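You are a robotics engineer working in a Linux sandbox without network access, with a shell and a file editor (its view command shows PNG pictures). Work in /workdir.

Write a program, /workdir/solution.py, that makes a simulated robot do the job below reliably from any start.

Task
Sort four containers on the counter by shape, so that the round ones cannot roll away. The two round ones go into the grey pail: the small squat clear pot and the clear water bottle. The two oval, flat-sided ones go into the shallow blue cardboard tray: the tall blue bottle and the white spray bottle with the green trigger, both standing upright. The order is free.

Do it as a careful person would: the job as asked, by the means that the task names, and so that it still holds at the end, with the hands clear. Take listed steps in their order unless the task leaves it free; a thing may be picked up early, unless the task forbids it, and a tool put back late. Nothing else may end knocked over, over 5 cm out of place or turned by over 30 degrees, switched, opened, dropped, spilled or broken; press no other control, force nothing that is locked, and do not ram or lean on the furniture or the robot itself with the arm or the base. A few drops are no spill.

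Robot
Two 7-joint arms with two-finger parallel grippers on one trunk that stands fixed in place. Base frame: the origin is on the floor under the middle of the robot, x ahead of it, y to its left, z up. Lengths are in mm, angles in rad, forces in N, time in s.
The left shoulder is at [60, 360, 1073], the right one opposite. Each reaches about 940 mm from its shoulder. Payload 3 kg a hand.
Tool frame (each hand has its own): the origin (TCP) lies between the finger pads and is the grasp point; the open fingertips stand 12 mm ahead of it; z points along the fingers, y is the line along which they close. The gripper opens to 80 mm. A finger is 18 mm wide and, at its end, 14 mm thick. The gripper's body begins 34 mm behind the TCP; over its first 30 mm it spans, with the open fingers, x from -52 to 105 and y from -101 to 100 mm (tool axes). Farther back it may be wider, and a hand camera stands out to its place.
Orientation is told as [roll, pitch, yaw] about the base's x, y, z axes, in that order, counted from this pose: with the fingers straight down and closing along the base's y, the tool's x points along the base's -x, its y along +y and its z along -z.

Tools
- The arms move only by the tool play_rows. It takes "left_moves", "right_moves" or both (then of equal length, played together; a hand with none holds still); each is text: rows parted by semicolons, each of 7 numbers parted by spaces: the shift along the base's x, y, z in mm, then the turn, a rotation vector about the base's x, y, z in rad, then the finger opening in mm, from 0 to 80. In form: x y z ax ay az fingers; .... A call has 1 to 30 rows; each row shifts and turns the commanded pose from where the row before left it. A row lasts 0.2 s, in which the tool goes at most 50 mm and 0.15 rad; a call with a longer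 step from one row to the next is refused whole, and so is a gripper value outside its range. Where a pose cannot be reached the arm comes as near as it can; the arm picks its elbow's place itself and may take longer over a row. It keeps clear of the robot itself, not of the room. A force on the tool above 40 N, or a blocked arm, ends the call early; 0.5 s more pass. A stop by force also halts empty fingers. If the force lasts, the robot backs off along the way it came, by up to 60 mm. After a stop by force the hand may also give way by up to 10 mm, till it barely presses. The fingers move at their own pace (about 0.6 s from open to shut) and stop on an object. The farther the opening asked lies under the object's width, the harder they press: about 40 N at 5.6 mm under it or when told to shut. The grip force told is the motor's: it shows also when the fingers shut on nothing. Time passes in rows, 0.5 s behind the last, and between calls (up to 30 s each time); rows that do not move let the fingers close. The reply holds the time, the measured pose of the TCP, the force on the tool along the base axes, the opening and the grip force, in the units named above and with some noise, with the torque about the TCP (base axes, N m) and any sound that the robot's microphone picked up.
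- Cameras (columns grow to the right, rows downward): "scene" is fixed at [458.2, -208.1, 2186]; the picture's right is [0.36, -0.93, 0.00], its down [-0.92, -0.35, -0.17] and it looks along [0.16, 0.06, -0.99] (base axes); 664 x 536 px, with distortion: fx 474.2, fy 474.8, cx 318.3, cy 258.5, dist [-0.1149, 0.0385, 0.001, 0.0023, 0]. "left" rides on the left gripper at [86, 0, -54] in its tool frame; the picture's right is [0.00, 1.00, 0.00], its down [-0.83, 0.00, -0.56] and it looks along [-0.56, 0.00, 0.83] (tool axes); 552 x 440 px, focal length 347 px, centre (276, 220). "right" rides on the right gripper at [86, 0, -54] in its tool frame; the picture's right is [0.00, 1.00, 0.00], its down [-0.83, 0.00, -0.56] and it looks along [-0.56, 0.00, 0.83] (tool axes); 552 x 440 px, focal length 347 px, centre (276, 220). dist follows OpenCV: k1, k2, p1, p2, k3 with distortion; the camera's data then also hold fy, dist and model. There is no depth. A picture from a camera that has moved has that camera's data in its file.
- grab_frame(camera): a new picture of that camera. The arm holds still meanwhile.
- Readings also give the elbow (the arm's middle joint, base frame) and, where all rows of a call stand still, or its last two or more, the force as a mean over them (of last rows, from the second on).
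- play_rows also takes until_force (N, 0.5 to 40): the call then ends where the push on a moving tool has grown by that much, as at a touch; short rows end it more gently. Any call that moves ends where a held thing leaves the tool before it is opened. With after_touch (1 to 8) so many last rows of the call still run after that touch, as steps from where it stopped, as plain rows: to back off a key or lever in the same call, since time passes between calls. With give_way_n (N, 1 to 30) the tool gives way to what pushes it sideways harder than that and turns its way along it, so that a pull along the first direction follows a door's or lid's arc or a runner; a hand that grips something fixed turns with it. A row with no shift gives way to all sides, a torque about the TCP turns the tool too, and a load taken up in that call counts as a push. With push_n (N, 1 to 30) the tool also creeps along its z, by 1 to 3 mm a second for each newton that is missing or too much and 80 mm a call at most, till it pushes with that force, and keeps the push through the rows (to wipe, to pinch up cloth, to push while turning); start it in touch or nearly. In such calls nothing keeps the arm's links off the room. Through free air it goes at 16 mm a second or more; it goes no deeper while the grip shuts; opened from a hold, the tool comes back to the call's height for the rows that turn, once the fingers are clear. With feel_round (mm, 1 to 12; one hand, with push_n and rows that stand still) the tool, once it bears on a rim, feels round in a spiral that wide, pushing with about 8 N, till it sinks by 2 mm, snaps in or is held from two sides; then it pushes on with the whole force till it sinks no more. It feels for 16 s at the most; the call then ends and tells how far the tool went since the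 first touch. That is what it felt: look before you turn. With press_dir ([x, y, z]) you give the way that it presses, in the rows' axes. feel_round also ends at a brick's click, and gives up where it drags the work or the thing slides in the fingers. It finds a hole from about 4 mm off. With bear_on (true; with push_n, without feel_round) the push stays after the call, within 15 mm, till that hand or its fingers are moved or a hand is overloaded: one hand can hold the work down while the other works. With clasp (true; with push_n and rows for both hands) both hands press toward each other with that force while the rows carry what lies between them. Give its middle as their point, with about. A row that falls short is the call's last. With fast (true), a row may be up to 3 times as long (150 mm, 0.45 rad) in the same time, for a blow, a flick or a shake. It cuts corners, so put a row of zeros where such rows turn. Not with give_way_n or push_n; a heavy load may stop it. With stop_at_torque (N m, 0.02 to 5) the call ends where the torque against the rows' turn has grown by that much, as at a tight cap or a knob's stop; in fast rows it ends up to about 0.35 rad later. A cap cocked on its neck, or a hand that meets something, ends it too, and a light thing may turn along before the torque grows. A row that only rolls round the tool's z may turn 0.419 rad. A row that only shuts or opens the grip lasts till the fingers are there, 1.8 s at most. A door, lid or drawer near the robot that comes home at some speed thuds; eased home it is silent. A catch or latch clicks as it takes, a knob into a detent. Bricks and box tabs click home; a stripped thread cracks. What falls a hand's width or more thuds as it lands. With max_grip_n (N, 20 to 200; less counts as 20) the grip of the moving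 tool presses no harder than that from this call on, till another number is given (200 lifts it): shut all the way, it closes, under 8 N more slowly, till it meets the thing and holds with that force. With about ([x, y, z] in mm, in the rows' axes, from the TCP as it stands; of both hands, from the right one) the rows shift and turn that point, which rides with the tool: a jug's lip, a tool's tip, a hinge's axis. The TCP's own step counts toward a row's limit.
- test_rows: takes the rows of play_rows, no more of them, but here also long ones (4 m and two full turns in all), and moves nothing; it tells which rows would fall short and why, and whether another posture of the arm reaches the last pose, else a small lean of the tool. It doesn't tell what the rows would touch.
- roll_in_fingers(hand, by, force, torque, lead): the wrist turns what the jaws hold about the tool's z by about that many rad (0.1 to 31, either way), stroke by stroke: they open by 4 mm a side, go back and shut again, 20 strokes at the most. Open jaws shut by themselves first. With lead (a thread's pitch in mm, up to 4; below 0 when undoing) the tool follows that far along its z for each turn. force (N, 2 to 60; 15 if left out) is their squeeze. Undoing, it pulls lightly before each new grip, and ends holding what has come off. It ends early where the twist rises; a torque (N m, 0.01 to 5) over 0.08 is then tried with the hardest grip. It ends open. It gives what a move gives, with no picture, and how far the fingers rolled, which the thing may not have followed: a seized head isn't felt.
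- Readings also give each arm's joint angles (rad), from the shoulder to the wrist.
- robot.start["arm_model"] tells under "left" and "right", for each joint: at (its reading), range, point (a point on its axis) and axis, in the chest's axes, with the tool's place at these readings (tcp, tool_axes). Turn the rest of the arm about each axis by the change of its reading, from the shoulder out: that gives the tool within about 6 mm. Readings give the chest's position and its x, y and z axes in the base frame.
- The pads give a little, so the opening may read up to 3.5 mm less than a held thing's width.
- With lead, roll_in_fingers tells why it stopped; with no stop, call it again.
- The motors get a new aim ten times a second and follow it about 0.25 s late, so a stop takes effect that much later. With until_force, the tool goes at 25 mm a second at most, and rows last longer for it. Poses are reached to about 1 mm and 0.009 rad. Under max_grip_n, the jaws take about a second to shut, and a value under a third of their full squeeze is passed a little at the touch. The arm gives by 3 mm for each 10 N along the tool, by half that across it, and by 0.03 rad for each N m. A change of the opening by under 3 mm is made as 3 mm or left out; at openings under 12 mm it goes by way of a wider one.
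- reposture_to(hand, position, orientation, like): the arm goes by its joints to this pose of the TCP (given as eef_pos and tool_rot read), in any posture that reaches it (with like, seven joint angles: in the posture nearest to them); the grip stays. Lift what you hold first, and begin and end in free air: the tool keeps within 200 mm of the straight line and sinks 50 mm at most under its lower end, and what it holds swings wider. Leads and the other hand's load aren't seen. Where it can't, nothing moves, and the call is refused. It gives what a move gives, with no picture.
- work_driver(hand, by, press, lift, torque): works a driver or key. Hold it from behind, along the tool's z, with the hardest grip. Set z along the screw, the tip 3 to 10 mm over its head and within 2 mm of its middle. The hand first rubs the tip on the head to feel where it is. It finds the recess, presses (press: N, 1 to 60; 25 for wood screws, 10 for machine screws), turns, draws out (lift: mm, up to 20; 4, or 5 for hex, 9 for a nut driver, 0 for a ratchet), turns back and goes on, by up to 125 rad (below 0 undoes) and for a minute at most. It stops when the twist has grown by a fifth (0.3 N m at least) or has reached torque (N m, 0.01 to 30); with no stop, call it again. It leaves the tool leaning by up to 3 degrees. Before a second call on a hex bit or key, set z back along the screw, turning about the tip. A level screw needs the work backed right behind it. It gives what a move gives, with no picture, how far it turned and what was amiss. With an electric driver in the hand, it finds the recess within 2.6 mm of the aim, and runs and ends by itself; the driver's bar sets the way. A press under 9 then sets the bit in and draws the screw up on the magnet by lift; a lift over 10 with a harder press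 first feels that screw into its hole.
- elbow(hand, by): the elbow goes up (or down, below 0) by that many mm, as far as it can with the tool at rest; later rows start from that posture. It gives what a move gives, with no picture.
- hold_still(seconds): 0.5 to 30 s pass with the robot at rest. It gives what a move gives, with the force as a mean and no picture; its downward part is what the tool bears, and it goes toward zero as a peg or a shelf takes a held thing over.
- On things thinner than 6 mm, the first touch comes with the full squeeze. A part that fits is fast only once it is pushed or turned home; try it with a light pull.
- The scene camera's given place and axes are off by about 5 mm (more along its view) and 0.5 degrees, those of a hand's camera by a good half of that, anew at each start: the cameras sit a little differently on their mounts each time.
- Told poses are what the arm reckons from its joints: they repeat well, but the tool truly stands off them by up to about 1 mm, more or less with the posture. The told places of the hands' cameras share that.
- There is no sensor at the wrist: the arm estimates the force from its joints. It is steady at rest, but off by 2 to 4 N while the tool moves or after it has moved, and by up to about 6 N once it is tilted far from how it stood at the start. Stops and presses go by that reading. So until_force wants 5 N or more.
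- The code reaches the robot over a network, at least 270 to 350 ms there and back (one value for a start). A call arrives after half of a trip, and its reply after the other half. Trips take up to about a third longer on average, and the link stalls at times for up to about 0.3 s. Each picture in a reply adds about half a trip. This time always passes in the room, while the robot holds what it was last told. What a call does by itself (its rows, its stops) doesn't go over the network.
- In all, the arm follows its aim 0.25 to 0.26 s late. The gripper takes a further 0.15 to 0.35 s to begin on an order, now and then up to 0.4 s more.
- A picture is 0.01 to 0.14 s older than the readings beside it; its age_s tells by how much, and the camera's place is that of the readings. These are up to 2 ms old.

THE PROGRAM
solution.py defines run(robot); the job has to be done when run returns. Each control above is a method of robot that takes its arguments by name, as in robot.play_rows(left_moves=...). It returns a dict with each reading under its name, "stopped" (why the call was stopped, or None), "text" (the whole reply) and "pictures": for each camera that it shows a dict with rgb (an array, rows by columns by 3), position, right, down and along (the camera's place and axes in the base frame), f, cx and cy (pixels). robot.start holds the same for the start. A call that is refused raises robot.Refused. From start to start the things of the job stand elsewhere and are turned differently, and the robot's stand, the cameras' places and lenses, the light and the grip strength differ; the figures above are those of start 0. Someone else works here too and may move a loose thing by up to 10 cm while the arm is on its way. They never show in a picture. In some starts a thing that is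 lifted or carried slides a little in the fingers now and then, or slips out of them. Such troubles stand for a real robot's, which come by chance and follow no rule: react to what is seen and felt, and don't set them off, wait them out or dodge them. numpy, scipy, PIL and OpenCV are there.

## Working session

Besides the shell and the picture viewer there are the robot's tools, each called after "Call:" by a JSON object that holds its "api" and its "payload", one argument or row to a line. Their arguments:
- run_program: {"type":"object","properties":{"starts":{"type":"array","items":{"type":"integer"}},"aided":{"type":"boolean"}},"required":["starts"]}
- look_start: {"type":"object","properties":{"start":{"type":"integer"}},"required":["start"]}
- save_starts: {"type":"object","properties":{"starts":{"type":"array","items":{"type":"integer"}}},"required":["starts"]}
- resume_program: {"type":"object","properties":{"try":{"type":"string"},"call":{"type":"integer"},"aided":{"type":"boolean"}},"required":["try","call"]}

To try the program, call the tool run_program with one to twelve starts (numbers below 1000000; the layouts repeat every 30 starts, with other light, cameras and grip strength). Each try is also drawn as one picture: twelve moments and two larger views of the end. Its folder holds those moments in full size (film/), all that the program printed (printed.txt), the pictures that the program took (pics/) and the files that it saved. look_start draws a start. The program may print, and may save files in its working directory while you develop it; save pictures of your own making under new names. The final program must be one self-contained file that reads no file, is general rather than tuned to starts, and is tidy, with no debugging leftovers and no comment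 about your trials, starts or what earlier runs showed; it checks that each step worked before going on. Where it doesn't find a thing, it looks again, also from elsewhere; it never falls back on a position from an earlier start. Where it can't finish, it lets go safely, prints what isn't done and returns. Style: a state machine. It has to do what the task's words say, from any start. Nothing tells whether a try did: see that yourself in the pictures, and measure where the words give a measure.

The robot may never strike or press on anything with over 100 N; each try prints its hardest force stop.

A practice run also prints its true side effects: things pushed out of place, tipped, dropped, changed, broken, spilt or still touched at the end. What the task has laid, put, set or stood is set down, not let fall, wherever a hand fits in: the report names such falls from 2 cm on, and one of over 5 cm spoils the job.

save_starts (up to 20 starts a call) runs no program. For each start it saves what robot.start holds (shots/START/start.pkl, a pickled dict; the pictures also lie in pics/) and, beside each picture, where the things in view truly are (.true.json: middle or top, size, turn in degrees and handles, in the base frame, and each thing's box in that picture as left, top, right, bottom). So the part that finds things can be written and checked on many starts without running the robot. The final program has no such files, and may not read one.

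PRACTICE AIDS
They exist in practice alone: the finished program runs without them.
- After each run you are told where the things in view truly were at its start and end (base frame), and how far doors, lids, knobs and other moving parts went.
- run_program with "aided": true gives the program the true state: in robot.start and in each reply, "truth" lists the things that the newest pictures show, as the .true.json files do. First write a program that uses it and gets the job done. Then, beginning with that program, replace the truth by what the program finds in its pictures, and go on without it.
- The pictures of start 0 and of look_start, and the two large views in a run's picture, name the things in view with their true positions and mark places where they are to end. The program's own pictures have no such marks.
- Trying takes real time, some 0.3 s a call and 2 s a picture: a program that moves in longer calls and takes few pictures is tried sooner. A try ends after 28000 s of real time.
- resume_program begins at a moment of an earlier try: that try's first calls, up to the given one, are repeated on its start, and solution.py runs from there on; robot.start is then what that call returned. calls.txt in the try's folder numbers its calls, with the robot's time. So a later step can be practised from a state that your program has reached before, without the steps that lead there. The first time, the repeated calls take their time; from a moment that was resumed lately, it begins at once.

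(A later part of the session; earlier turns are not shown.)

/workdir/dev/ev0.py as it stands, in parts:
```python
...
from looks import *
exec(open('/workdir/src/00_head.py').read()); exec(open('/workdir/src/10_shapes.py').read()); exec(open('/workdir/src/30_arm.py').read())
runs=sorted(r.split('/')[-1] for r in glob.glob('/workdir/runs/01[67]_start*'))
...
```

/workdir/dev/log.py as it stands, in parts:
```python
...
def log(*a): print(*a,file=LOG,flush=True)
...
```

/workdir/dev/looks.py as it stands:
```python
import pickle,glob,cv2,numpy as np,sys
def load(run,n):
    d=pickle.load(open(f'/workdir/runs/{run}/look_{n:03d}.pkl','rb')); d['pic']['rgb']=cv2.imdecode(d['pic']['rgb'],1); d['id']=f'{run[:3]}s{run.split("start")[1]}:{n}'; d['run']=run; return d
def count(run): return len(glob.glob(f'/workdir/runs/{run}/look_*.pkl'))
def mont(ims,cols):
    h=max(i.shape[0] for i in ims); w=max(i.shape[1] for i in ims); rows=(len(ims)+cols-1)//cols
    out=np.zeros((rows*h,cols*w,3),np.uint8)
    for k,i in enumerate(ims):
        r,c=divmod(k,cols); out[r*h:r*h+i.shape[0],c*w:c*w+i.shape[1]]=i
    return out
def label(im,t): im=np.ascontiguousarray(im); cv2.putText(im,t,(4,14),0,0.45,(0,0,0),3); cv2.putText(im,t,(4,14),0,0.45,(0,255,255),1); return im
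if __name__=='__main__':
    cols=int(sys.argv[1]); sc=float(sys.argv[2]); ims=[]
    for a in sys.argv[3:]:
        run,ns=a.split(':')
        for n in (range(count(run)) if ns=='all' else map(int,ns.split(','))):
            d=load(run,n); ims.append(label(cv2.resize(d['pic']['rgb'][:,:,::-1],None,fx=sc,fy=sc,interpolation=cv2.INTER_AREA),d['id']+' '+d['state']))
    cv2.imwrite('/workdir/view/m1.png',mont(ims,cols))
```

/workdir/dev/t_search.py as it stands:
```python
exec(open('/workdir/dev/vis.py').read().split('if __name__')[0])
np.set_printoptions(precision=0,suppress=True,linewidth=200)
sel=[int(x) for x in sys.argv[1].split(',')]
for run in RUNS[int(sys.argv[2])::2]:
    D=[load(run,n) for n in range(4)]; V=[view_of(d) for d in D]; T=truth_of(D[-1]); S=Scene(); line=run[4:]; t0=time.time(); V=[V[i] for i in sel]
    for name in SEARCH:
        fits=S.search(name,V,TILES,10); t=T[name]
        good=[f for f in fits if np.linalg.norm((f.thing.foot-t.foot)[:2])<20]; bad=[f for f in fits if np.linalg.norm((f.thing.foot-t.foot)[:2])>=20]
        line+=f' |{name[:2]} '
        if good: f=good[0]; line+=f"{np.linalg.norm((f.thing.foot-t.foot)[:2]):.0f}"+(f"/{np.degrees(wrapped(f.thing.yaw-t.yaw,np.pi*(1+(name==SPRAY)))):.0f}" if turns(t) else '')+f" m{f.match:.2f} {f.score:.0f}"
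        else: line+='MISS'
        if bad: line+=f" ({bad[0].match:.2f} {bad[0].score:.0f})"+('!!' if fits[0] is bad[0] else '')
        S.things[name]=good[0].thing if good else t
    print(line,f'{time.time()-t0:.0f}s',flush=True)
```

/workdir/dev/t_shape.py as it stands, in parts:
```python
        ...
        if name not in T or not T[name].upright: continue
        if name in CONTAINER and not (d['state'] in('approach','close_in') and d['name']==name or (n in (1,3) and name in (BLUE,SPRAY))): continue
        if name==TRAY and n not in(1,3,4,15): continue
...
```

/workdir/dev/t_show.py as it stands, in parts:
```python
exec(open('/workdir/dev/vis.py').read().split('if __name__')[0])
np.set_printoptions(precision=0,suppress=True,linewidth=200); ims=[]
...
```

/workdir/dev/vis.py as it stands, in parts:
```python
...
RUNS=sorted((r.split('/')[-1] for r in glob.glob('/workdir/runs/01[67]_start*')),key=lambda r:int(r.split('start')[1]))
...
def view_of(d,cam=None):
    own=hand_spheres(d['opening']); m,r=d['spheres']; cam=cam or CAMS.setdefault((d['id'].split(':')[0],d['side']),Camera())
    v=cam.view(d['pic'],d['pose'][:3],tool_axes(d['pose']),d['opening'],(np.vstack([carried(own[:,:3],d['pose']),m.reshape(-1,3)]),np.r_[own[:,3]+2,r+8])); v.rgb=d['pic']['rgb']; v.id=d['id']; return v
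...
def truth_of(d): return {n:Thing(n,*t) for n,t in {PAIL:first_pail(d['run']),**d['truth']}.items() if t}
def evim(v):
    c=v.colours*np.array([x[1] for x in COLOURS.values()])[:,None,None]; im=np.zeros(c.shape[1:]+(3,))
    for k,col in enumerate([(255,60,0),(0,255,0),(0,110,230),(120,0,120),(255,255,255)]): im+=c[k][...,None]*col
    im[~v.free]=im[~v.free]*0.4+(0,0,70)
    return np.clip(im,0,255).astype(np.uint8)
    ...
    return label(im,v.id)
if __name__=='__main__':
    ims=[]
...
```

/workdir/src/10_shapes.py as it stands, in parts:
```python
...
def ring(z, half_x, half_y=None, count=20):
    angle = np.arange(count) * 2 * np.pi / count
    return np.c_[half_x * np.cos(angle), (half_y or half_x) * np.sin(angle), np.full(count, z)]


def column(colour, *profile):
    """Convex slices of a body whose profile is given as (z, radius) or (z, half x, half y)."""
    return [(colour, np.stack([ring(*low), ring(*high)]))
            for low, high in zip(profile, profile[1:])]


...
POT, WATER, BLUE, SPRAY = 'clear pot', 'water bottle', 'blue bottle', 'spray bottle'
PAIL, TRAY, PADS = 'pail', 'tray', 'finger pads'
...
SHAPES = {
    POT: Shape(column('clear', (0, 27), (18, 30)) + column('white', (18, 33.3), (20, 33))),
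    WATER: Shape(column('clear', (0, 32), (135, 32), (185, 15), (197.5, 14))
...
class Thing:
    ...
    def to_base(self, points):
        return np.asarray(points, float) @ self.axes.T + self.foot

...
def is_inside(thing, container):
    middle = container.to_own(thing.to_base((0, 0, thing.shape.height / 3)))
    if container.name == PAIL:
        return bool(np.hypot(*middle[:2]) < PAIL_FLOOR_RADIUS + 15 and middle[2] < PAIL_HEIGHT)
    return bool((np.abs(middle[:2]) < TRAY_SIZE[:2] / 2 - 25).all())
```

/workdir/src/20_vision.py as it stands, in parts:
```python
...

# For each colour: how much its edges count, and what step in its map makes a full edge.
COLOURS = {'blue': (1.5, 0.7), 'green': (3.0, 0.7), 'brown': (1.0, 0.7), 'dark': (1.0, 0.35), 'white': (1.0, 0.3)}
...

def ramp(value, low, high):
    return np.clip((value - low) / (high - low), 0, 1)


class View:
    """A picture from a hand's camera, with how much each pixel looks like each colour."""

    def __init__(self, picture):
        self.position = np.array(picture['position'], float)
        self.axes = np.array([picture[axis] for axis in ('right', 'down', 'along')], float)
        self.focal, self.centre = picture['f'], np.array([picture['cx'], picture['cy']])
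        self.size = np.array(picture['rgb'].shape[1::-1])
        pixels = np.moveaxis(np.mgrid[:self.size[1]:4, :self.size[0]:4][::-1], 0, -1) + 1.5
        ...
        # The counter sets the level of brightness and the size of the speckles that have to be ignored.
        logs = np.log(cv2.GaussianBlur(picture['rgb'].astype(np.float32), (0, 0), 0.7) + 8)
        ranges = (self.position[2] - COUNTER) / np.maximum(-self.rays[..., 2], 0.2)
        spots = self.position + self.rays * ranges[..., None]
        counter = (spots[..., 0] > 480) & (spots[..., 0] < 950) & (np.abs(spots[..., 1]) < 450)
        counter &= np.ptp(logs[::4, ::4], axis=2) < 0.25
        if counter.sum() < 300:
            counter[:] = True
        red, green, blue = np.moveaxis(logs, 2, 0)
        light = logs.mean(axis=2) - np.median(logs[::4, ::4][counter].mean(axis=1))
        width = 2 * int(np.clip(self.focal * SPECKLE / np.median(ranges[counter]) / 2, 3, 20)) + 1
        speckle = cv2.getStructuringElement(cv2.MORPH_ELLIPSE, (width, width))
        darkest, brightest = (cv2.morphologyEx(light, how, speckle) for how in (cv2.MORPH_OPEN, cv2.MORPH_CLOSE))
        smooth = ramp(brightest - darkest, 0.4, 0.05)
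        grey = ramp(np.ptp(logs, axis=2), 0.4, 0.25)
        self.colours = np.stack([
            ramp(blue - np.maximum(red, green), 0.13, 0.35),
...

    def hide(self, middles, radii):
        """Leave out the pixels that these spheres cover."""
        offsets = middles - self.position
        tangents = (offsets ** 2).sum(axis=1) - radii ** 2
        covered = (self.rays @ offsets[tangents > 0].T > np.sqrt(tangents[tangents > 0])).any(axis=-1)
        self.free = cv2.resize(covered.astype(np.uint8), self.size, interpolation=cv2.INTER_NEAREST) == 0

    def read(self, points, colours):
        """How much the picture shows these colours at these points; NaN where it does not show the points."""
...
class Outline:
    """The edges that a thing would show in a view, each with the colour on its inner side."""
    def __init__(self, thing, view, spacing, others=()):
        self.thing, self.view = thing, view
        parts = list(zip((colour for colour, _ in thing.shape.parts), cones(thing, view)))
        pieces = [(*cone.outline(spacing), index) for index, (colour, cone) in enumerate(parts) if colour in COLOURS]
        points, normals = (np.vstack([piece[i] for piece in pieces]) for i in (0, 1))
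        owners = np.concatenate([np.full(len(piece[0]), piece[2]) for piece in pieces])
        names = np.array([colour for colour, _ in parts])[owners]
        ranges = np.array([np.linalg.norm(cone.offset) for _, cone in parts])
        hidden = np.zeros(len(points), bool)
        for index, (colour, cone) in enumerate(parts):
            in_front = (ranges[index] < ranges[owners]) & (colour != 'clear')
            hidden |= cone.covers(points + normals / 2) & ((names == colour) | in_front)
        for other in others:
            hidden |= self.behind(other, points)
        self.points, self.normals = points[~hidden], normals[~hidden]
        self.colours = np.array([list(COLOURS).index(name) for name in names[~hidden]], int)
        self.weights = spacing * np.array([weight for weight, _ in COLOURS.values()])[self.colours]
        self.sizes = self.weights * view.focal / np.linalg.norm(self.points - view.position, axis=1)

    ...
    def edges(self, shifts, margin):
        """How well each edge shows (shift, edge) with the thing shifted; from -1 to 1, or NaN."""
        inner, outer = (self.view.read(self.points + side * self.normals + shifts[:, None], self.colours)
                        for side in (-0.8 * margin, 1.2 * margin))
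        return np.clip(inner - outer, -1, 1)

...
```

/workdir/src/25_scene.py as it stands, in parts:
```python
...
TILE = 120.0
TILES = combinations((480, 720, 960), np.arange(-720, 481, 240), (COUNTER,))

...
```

View /workdir/view/m1.png

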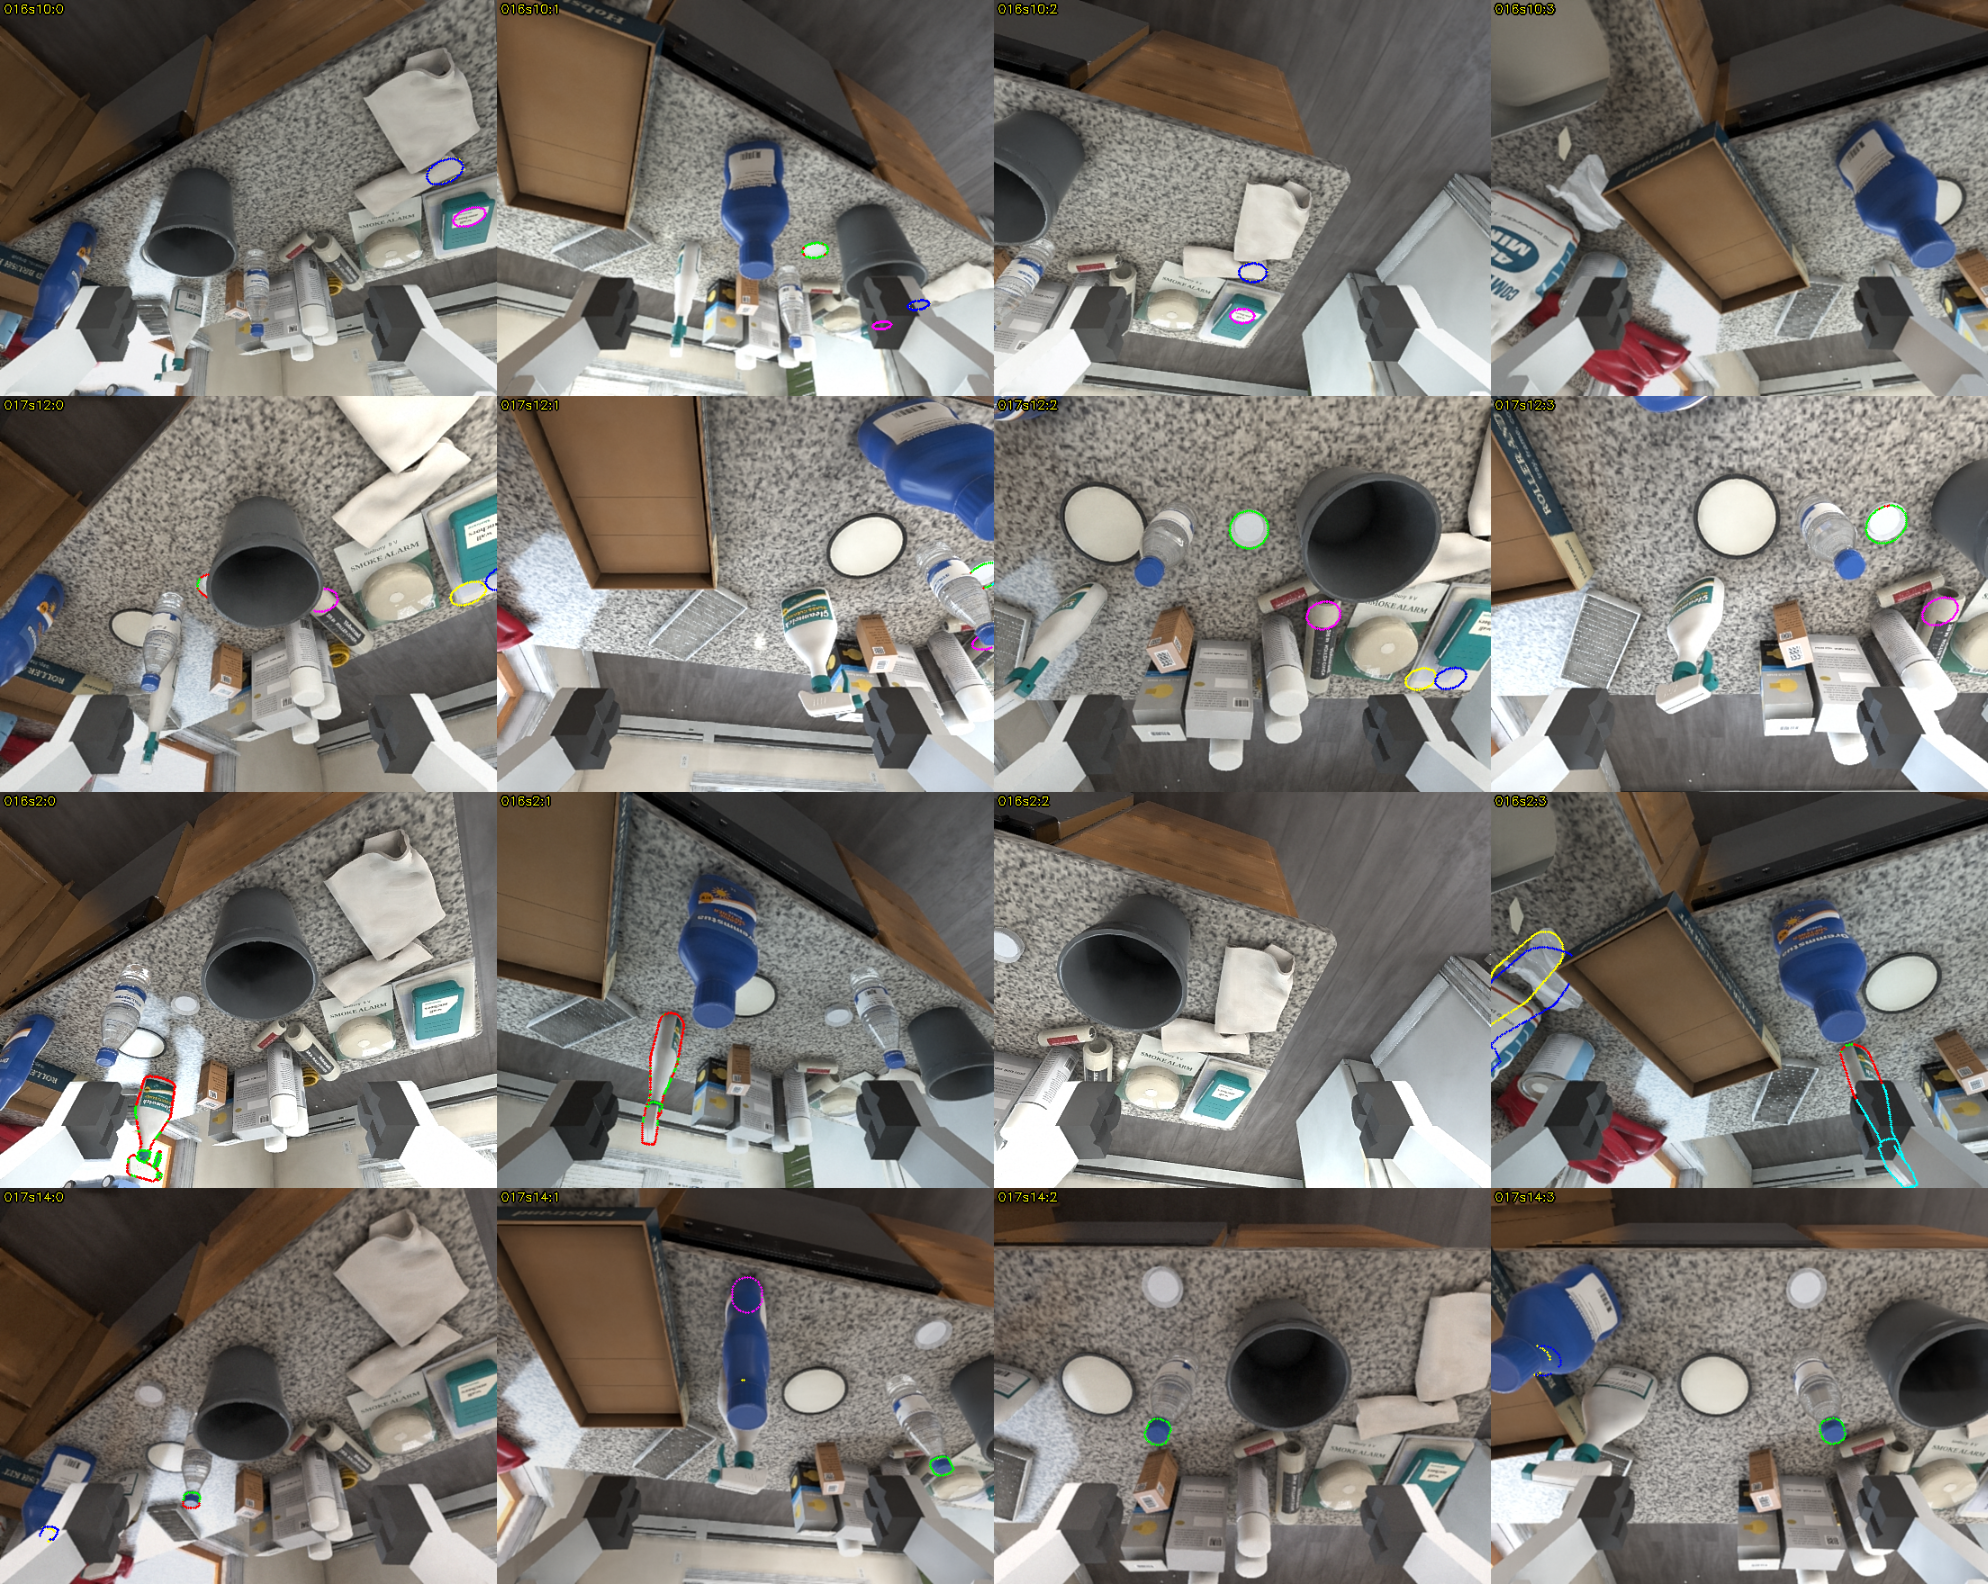

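```bash
cd /workdir && cat > dev/ev1.py <<'EOF'
exec(open('/workdir/dev/vis.py').read().split('if __name__')[0])
np.set_printoptions(precision=2,suppress=True,linewidth=200)
R=[]
for run in RUNS:
    for n in range(count(run)):
        d=load(run,n); T=truth_of(d)
        if not (d['state'] in('survey','approach') ) or T[POT].foot[2]>917 or is_inside(T[POT],T[PAIL]): continue
        v=view_of(d); o=Outline(T[POT],v,4.0,[x for k,x in T.items() if k!=POT])
        if len(o.points)<50 or not np.isfinite(o.edges(np.zeros((1,3)),4)).all(): continue
        lg=np.log(cv2.GaussianBlur(v.rgb.astype(np.float32),(0,0),0.7)+8); v.colours=np.stack([lg.mean(2),lg[...,0]-lg[...,2]])
        f=lambda r,z,k:v.read(T[POT].to_base(ring(z,r,count=40)),np.full(40,k))
        out=np.r_[f(45,0,0),f(55,0,0),f(65,0,0)]; oc=np.r_[f(45,0,1),f(55,0,1),f(65,0,1)]
        inn=np.r_[f(8,12,0),f(16,12,0)]
        R.append((np.nanmedian(inn)-np.nanmedian(out),np.nanmedian(f(30,19,0))-np.nanmedian(out),np.nanstd(inn),np.nanstd(out),np.nanmedian(f(12,12,1))-np.nanmedian(oc),np.nanmedian(f(30,19,1))-np.nanmedian(oc)))
print(len(R)); print(np.percentile(R,[0,3,15,50,85,97,100],axis=0))
EOF
python3 dev/ev1.py
```

```text
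18
[[ 0.4   0.19  0.    0.14 -0.14 -0.1 ]
 [ 0.4   0.2   0.    0.15 -0.13 -0.1 ]
 [ 0.41  0.24  0.01  0.15 -0.12 -0.09]
 [ 0.47  0.3   0.01  0.24 -0.11 -0.09]
 [ 0.51  0.36  0.01  0.5  -0.11 -0.08]
 [ 0.53  0.39  0.01  0.63 -0.08 -0.07]
 [ 0.53  0.4   0.01  0.74 -0.07 -0.06]]
```

```bash
cd /workdir && python3 - <<'EOF'
s=open('src/20_vision.py').read()
i=s.index("# For each colour"); j=s.index("def ramp")
s=s[:i]+'''# The colours that are told apart, and how much their edges count.
COLOURS = {'blue': 1.5, 'green': 4.0, 'brown': 1.0, 'dark': 1.0, 'white': 0.6, 'pale': 1.5}
SPECKLE = 18.0


'''+s[j:]
i=s.index("        red, green, blue ="); j=s.index("    def hide")
s=s[:i]+'''        red, green, blue = np.moveaxis(logs - np.median(logs[::4, ::4][counter], axis=0), 2, 0)
        light, grey = (red + green + blue) / 3, ramp(np.ptp(logs, axis=2), 0.4, 0.25)
        speckle = np.clip(self.focal * SPECKLE / np.median(ranges[counter]), 6, 40)
        darkest, brightest = envelopes(light, speckle)
        smooth = ramp(brightest - darkest, 0.4, 0.05)
        cool = ramp(cv2.GaussianBlur(blue - red, (0, 0), 1.2), -0.02, 0.05)
        finely_darkest, finely_brightest = envelopes(light, speckle / 2)
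        self.colours = np.stack([
            1.4 * ramp(blue - np.maximum(red, green), 0.16, 0.38),
            1.4 * ramp(green - red, 0.22, 0.55) * ramp(blue - green, 0.25, 0.13),
            1.4 * ramp(red - blue, 0.18, 0.4) * ramp(red - blue, 1.05, 0.75),
            3.4 * grey * ramp(brightest - 0.35 * smooth, 0.3, -0.9),
            5.0 * grey * ramp(finely_darkest + 0.2 * ramp(finely_brightest - finely_darkest, 0.25, 0.03), -0.6, 0.8),
            1.5 * grey * cool * ramp(darkest + 0.4 * smooth, -0.1, 0.5)])

'''+s[j:]
s=s.replace('''class View:''','''def envelopes(light, width):
    """The picture without its bright spots, and without its dark spots, of up to this width."""
    spot = cv2.getStructuringElement(cv2.MORPH_ELLIPSE, (2 * int(width / 2) + 1,) * 2)
    return cv2.morphologyEx(light, cv2.MORPH_OPEN, spot), cv2.morphologyEx(light, cv2.MORPH_CLOSE, spot)


class View:''')
s=s.replace("np.array([weight for weight, _ in COLOURS.values()])[self.colours]","np.array(list(COLOURS.values()))[self.colours]")
open('src/20_vision.py','w').write(s)
s=open('src/10_shapes.py').read().replace("column('white', (18, 33.3)","column('pale', (18, 33.3)"); open('src/10_shapes.py','w').write(s)
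s=open('src/25_scene.py').read().replace("np.arange(-720, 481, 240)","np.arange(-620, 341, 240)"); open('src/25_scene.py','w').write(s)
s=open('dev/vis.py').read().replace("c=v.colours*np.array([x[1] for x in COLOURS.values()])[:,None,None];","c=v.colours/np.array([1.4,1.4,1.4,3.4,5,1.5])[:,None,None];").replace("(120,0,120),(255,255,255)]","(120,0,120),(90,90,90),(165,165,165)]"); open('dev/vis.py','w').write(s)
EOF
export OMP_NUM_THREADS=1 OPENBLAS_NUM_THREADS=1; python3 dev/t_search.py 0,1,2,3 0 > /tmp/a.txt & python3 dev/t_search.py 0,1,2,3 1; wait; cat /tmp/a.txt; echo;  python3 dev/t_search.py 0,1 0 > /tmp/a.txt & python3 dev/t_search.py 0,1 1; wait; cat /tmp/a.txt; EV=1 python3 dev/vis.py 6 0.6 017_start13:0,1,2,3,29,30,31,38,42 017_start14:0,1,2 017_start11:0,1,2 016_start2:0,1,30
```

```text
start4 |tr 7/-0 m0.69 574 (0.51 181) |pa 1 m0.74 751 (0.28 -130) |bl 2/3 m0.88 1565 (0.35 -86) |sp 1/-3 m0.57 483 (0.25 -275) |wa 7 m0.71 102 (0.37 6) |cl 4 m0.56 126 (0.38 8) 11s
start10 |tr 9/-0 m0.73 735 (0.53 238) |pa 5 m0.73 601 (0.23 -180) |bl 3/1 m0.94 1662 (0.27 -127) |sp 6/-1 m0.59 587 (0.25 -207) |wa 3 m0.88 158 (1.00 16) |cl MISS (0.43 21)!! 12s
start12 |tr 7/0 m0.78 637 (0.65 414) |pa 3 m0.70 519 (0.30 -107) |bl 2/5 m0.85 825 (0.62 300) |sp 2/0 m0.81 1865 (0.38 36) |wa 2 m0.98 351 (0.63 44) |cl 3 m0.86 388 (0.48 32) 12s
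start14 |tr 10/0 m0.68 477 (0.55 239) |pa 3 m0.77 842 (0.29 -95) |bl 0/1 m0.92 1416 (0.35 79) |sp 0/-2 m0.80 1156 (0.22 -199) |wa 2 m0.92 349 (0.74 64) |cl 2 m0.85 558 (0.42 37) 12s
start16 |tr 6/0 m0.71 620 (0.62 313) |pa 3 m0.78 1013 (0.32 -71) |bl 1/-0 m0.87 1336 (0.40 239) |sp 2/-0 m0.85 1502 (0.43 237) |wa 2 m0.98 298 (0.39 3) |cl 1 m0.86 574 (0.43 57) 13s
start18 |tr 6/0 m0.76 668 (0.61 363) |pa 4 m0.80 744 (0.38 12) |bl 2/2 m0.82 1417 (0.30 -142) |sp 3/2 m0.83 1672 (0.27 -19) |wa 4 m0.99 408 (0.52 37) |cl 4 m0.90 491 (0.43 45) 12s
start2 |tr 12/-0 m0.87 970 (0.54 350) |pa 2 m0.75 719 (0.30 -82) |bl 2/-1 m0.89 1304 |sp 3/-3 m0.48 294 (0.34 -4) |wa 2 m0.95 189 (0.51 51) |cl 1 m0.57 154 (0.50 80) 11s
start6 |tr 11/-0 m0.88 969 (0.53 245) |pa 1 m0.73 666 (0.36 6) |bl 2/-3 m0.84 1328 (0.38 2) |sp 2/5 m0.76 572 (0.37 7) |wa 3 m0.97 185 (1.00 23) |cl 1 m0.81 365 (0.38 12) 11s
start11 |tr 7/-0 m0.69 723 (0.55 290) |pa 1 m0.80 813 (0.55 71) |bl 2/-1 m0.86 1630 (0.32 -71) |sp 4/1 m0.83 1751 (0.33 8) |wa 2 m1.00 260 (0.32 -4) |cl 1 m0.87 581 (0.44 71) 12s
start13 |tr 7/0 m0.80 578 (0.68 370) |pa 2 m0.81 843 (0.32 -21) |bl 2/-2 m0.91 1517 (0.33 66) |sp 2/1 m0.81 1438 |wa 2 m0.95 315 (0.51 33) |cl 3 m0.91 633 (0.37 12) 12s
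start15 |tr 10/0 m0.73 539 (0.56 241) |pa 1 m0.82 815 (0.33 8) |bl 3/2 m0.92 1317 (0.32 -46) |sp 3/1 m0.81 1765 (0.31 -173) |wa 1 m0.94 364 (0.32 -9) |cl 3 m0.78 431 (0.51 142) 12s
start17 |tr 5/-0 m0.68 422 (0.58 271) |pa 3 m0.71 695 (0.36 5) |bl 2/0 m0.86 1307 (0.15 -25) |sp 2/-1 m0.91 1130 (0.45 165) |wa 1 m0.98 302 (0.49 26) |cl 3 m0.79 491 (0.41 23) 12s
start19 |tr 6/0 m0.73 641 (0.58 277) |pa 2 m0.79 869 (0.30 -95) |bl 1/1 m0.75 892 (0.24 -316) |sp 1/1 m0.77 792 (0.26 -78) |wa 2 m0.97 293 (0.31 -4) |cl 3 m0.71 292 (0.49 123) 12s

start4 |tr 9/-0 m0.81 285 (0.59 105) |pa 2 m0.72 463 (0.29 -17) |bl 0/1 m0.88 1079 (0.45 43) |sp 1/-3 m0.59 466 (0.24 -114) |wa 7 m0.71 102 (0.56 35) |cl 4 m0.56 110 (0.28 -24) 6s
start10 |tr 7/-0 m0.66 336 (0.63 173) |pa 5 m0.72 427 (0.18 -94) |bl 4/1 m0.93 1059 (0.36 5) |sp 6/-0 m0.59 565 (0.25 -201) |wa 3 m0.88 158 (1.00 19) |cl 3 m0.48 33 (0.31 -15) 7s
start12 |tr 7/0 m0.70 396 (0.54 191) |pa 4 m0.72 239 (0.27 -61) |bl 2/5 m0.86 637 (0.58 195) |sp 3/-3 m0.72 769 (0.33 -74) |wa 7 m0.81 103 (0.63 44) |cl 1 m0.53 28 (0.48 32)!! 7s
start14 |tr 10/0 m0.71 370 (0.49 108) |pa 6 m0.72 328 (0.32 9) |bl 1/-3 m0.88 899 (0.28 -53) |sp 2/1 m0.77 582 (0.33 -20) |wa 3 m0.74 123 (0.74 64) |cl 4 m0.65 160 (0.43 20) 7s
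start16 |tr 9/0 m0.70 413 (0.53 188) |pa 3 m0.78 464 (0.28 -49) |bl 1/3 m0.79 575 |sp 2/-3 m0.79 1076 (0.28 -109) |wa 3 m1.00 101 (0.53 27) |cl 4 m0.72 193 (0.36 1) 7s
start18 |tr 6/-0 m0.66 352 (0.47 102) |pa 3 m0.79 292 (0.62 80) |bl 2/3 m0.81 835 (0.18 -244) |sp 6/-2 m0.75 864 (0.27 -19) |wa 10 m0.73 123 (0.71 58) |cl 4 m0.77 120 (0.57 59) 7s
start2 |tr 9/-0 m0.93 456 (0.70 260) |pa 7 m0.68 428 (0.32 -22) |bl 2/-4 m0.89 796 (1.00 4) |sp 3/-4 m0.51 321 (0.42 9) |wa 2 m0.95 189 (0.49 23) |cl 7 m0.53 98 (0.50 40) 6s
start6 |tr 11/-0 m0.89 408 (0.58 156) |pa 2 m0.76 493 (0.24 -30) |bl 3/-4 m0.85 827 (0.49 15) |sp 3/6 m0.79 407 (0.40 3) |wa 3 m0.97 185 (0.68 53) |cl 2 m0.75 211 (0.42 18) 7s
start11 |tr 8/-0 m0.65 393 (0.60 202) |pa 2 m0.82 379 (0.55 71) |bl 4/3 m0.90 897 (0.43 106) |sp 5/1 m0.82 1113 (0.37 66) |wa 3 m1.00 152 (0.59 39) |cl 2 m0.73 211 (0.81 44) 7s
start13 |tr 7/-0 m0.74 360 (0.55 149) |pa 4 m0.82 364 (0.36 13) |bl 4/-4 m0.90 871 (0.38 107) |sp 3/2 m0.79 913 |wa 6 m0.69 76 (0.80 71) |cl 3 m0.82 254 (0.49 41) 7s
start15 |tr 10/0 m0.75 410 (0.55 177) |pa 2 m0.90 423 (0.34 32) |bl 3/3 m0.90 706 (0.40 -19) |sp 3/0 m0.78 1024 (0.40 72) |wa 2 m0.88 165 (0.64 45) |cl 6 m0.66 127 (0.54 52) 7s
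start17 |tr 5/-0 m0.68 300 (0.54 153) |pa 2 m0.74 361 (0.35 -8) |bl 2/1 m0.81 733 (0.37 -20) |sp 2/-0 m0.90 679 (0.61 249) |wa 6 m0.99 101 (0.80 69) |cl 4 m0.69 180 (0.53 34) 7s
start19 |tr 9/-0 m0.79 540 (0.62 200) |pa 3 m0.84 442 (0.49 45) |bl 3/-1 m0.74 448 (0.28 -184) |sp 2/-149 m0.30 -58 (0.40 30)!! |wa 4 m0.92 89 (0.55 14) |cl 6 m0.68 85 (0.51 43) 6s
0.1534593105316162
```

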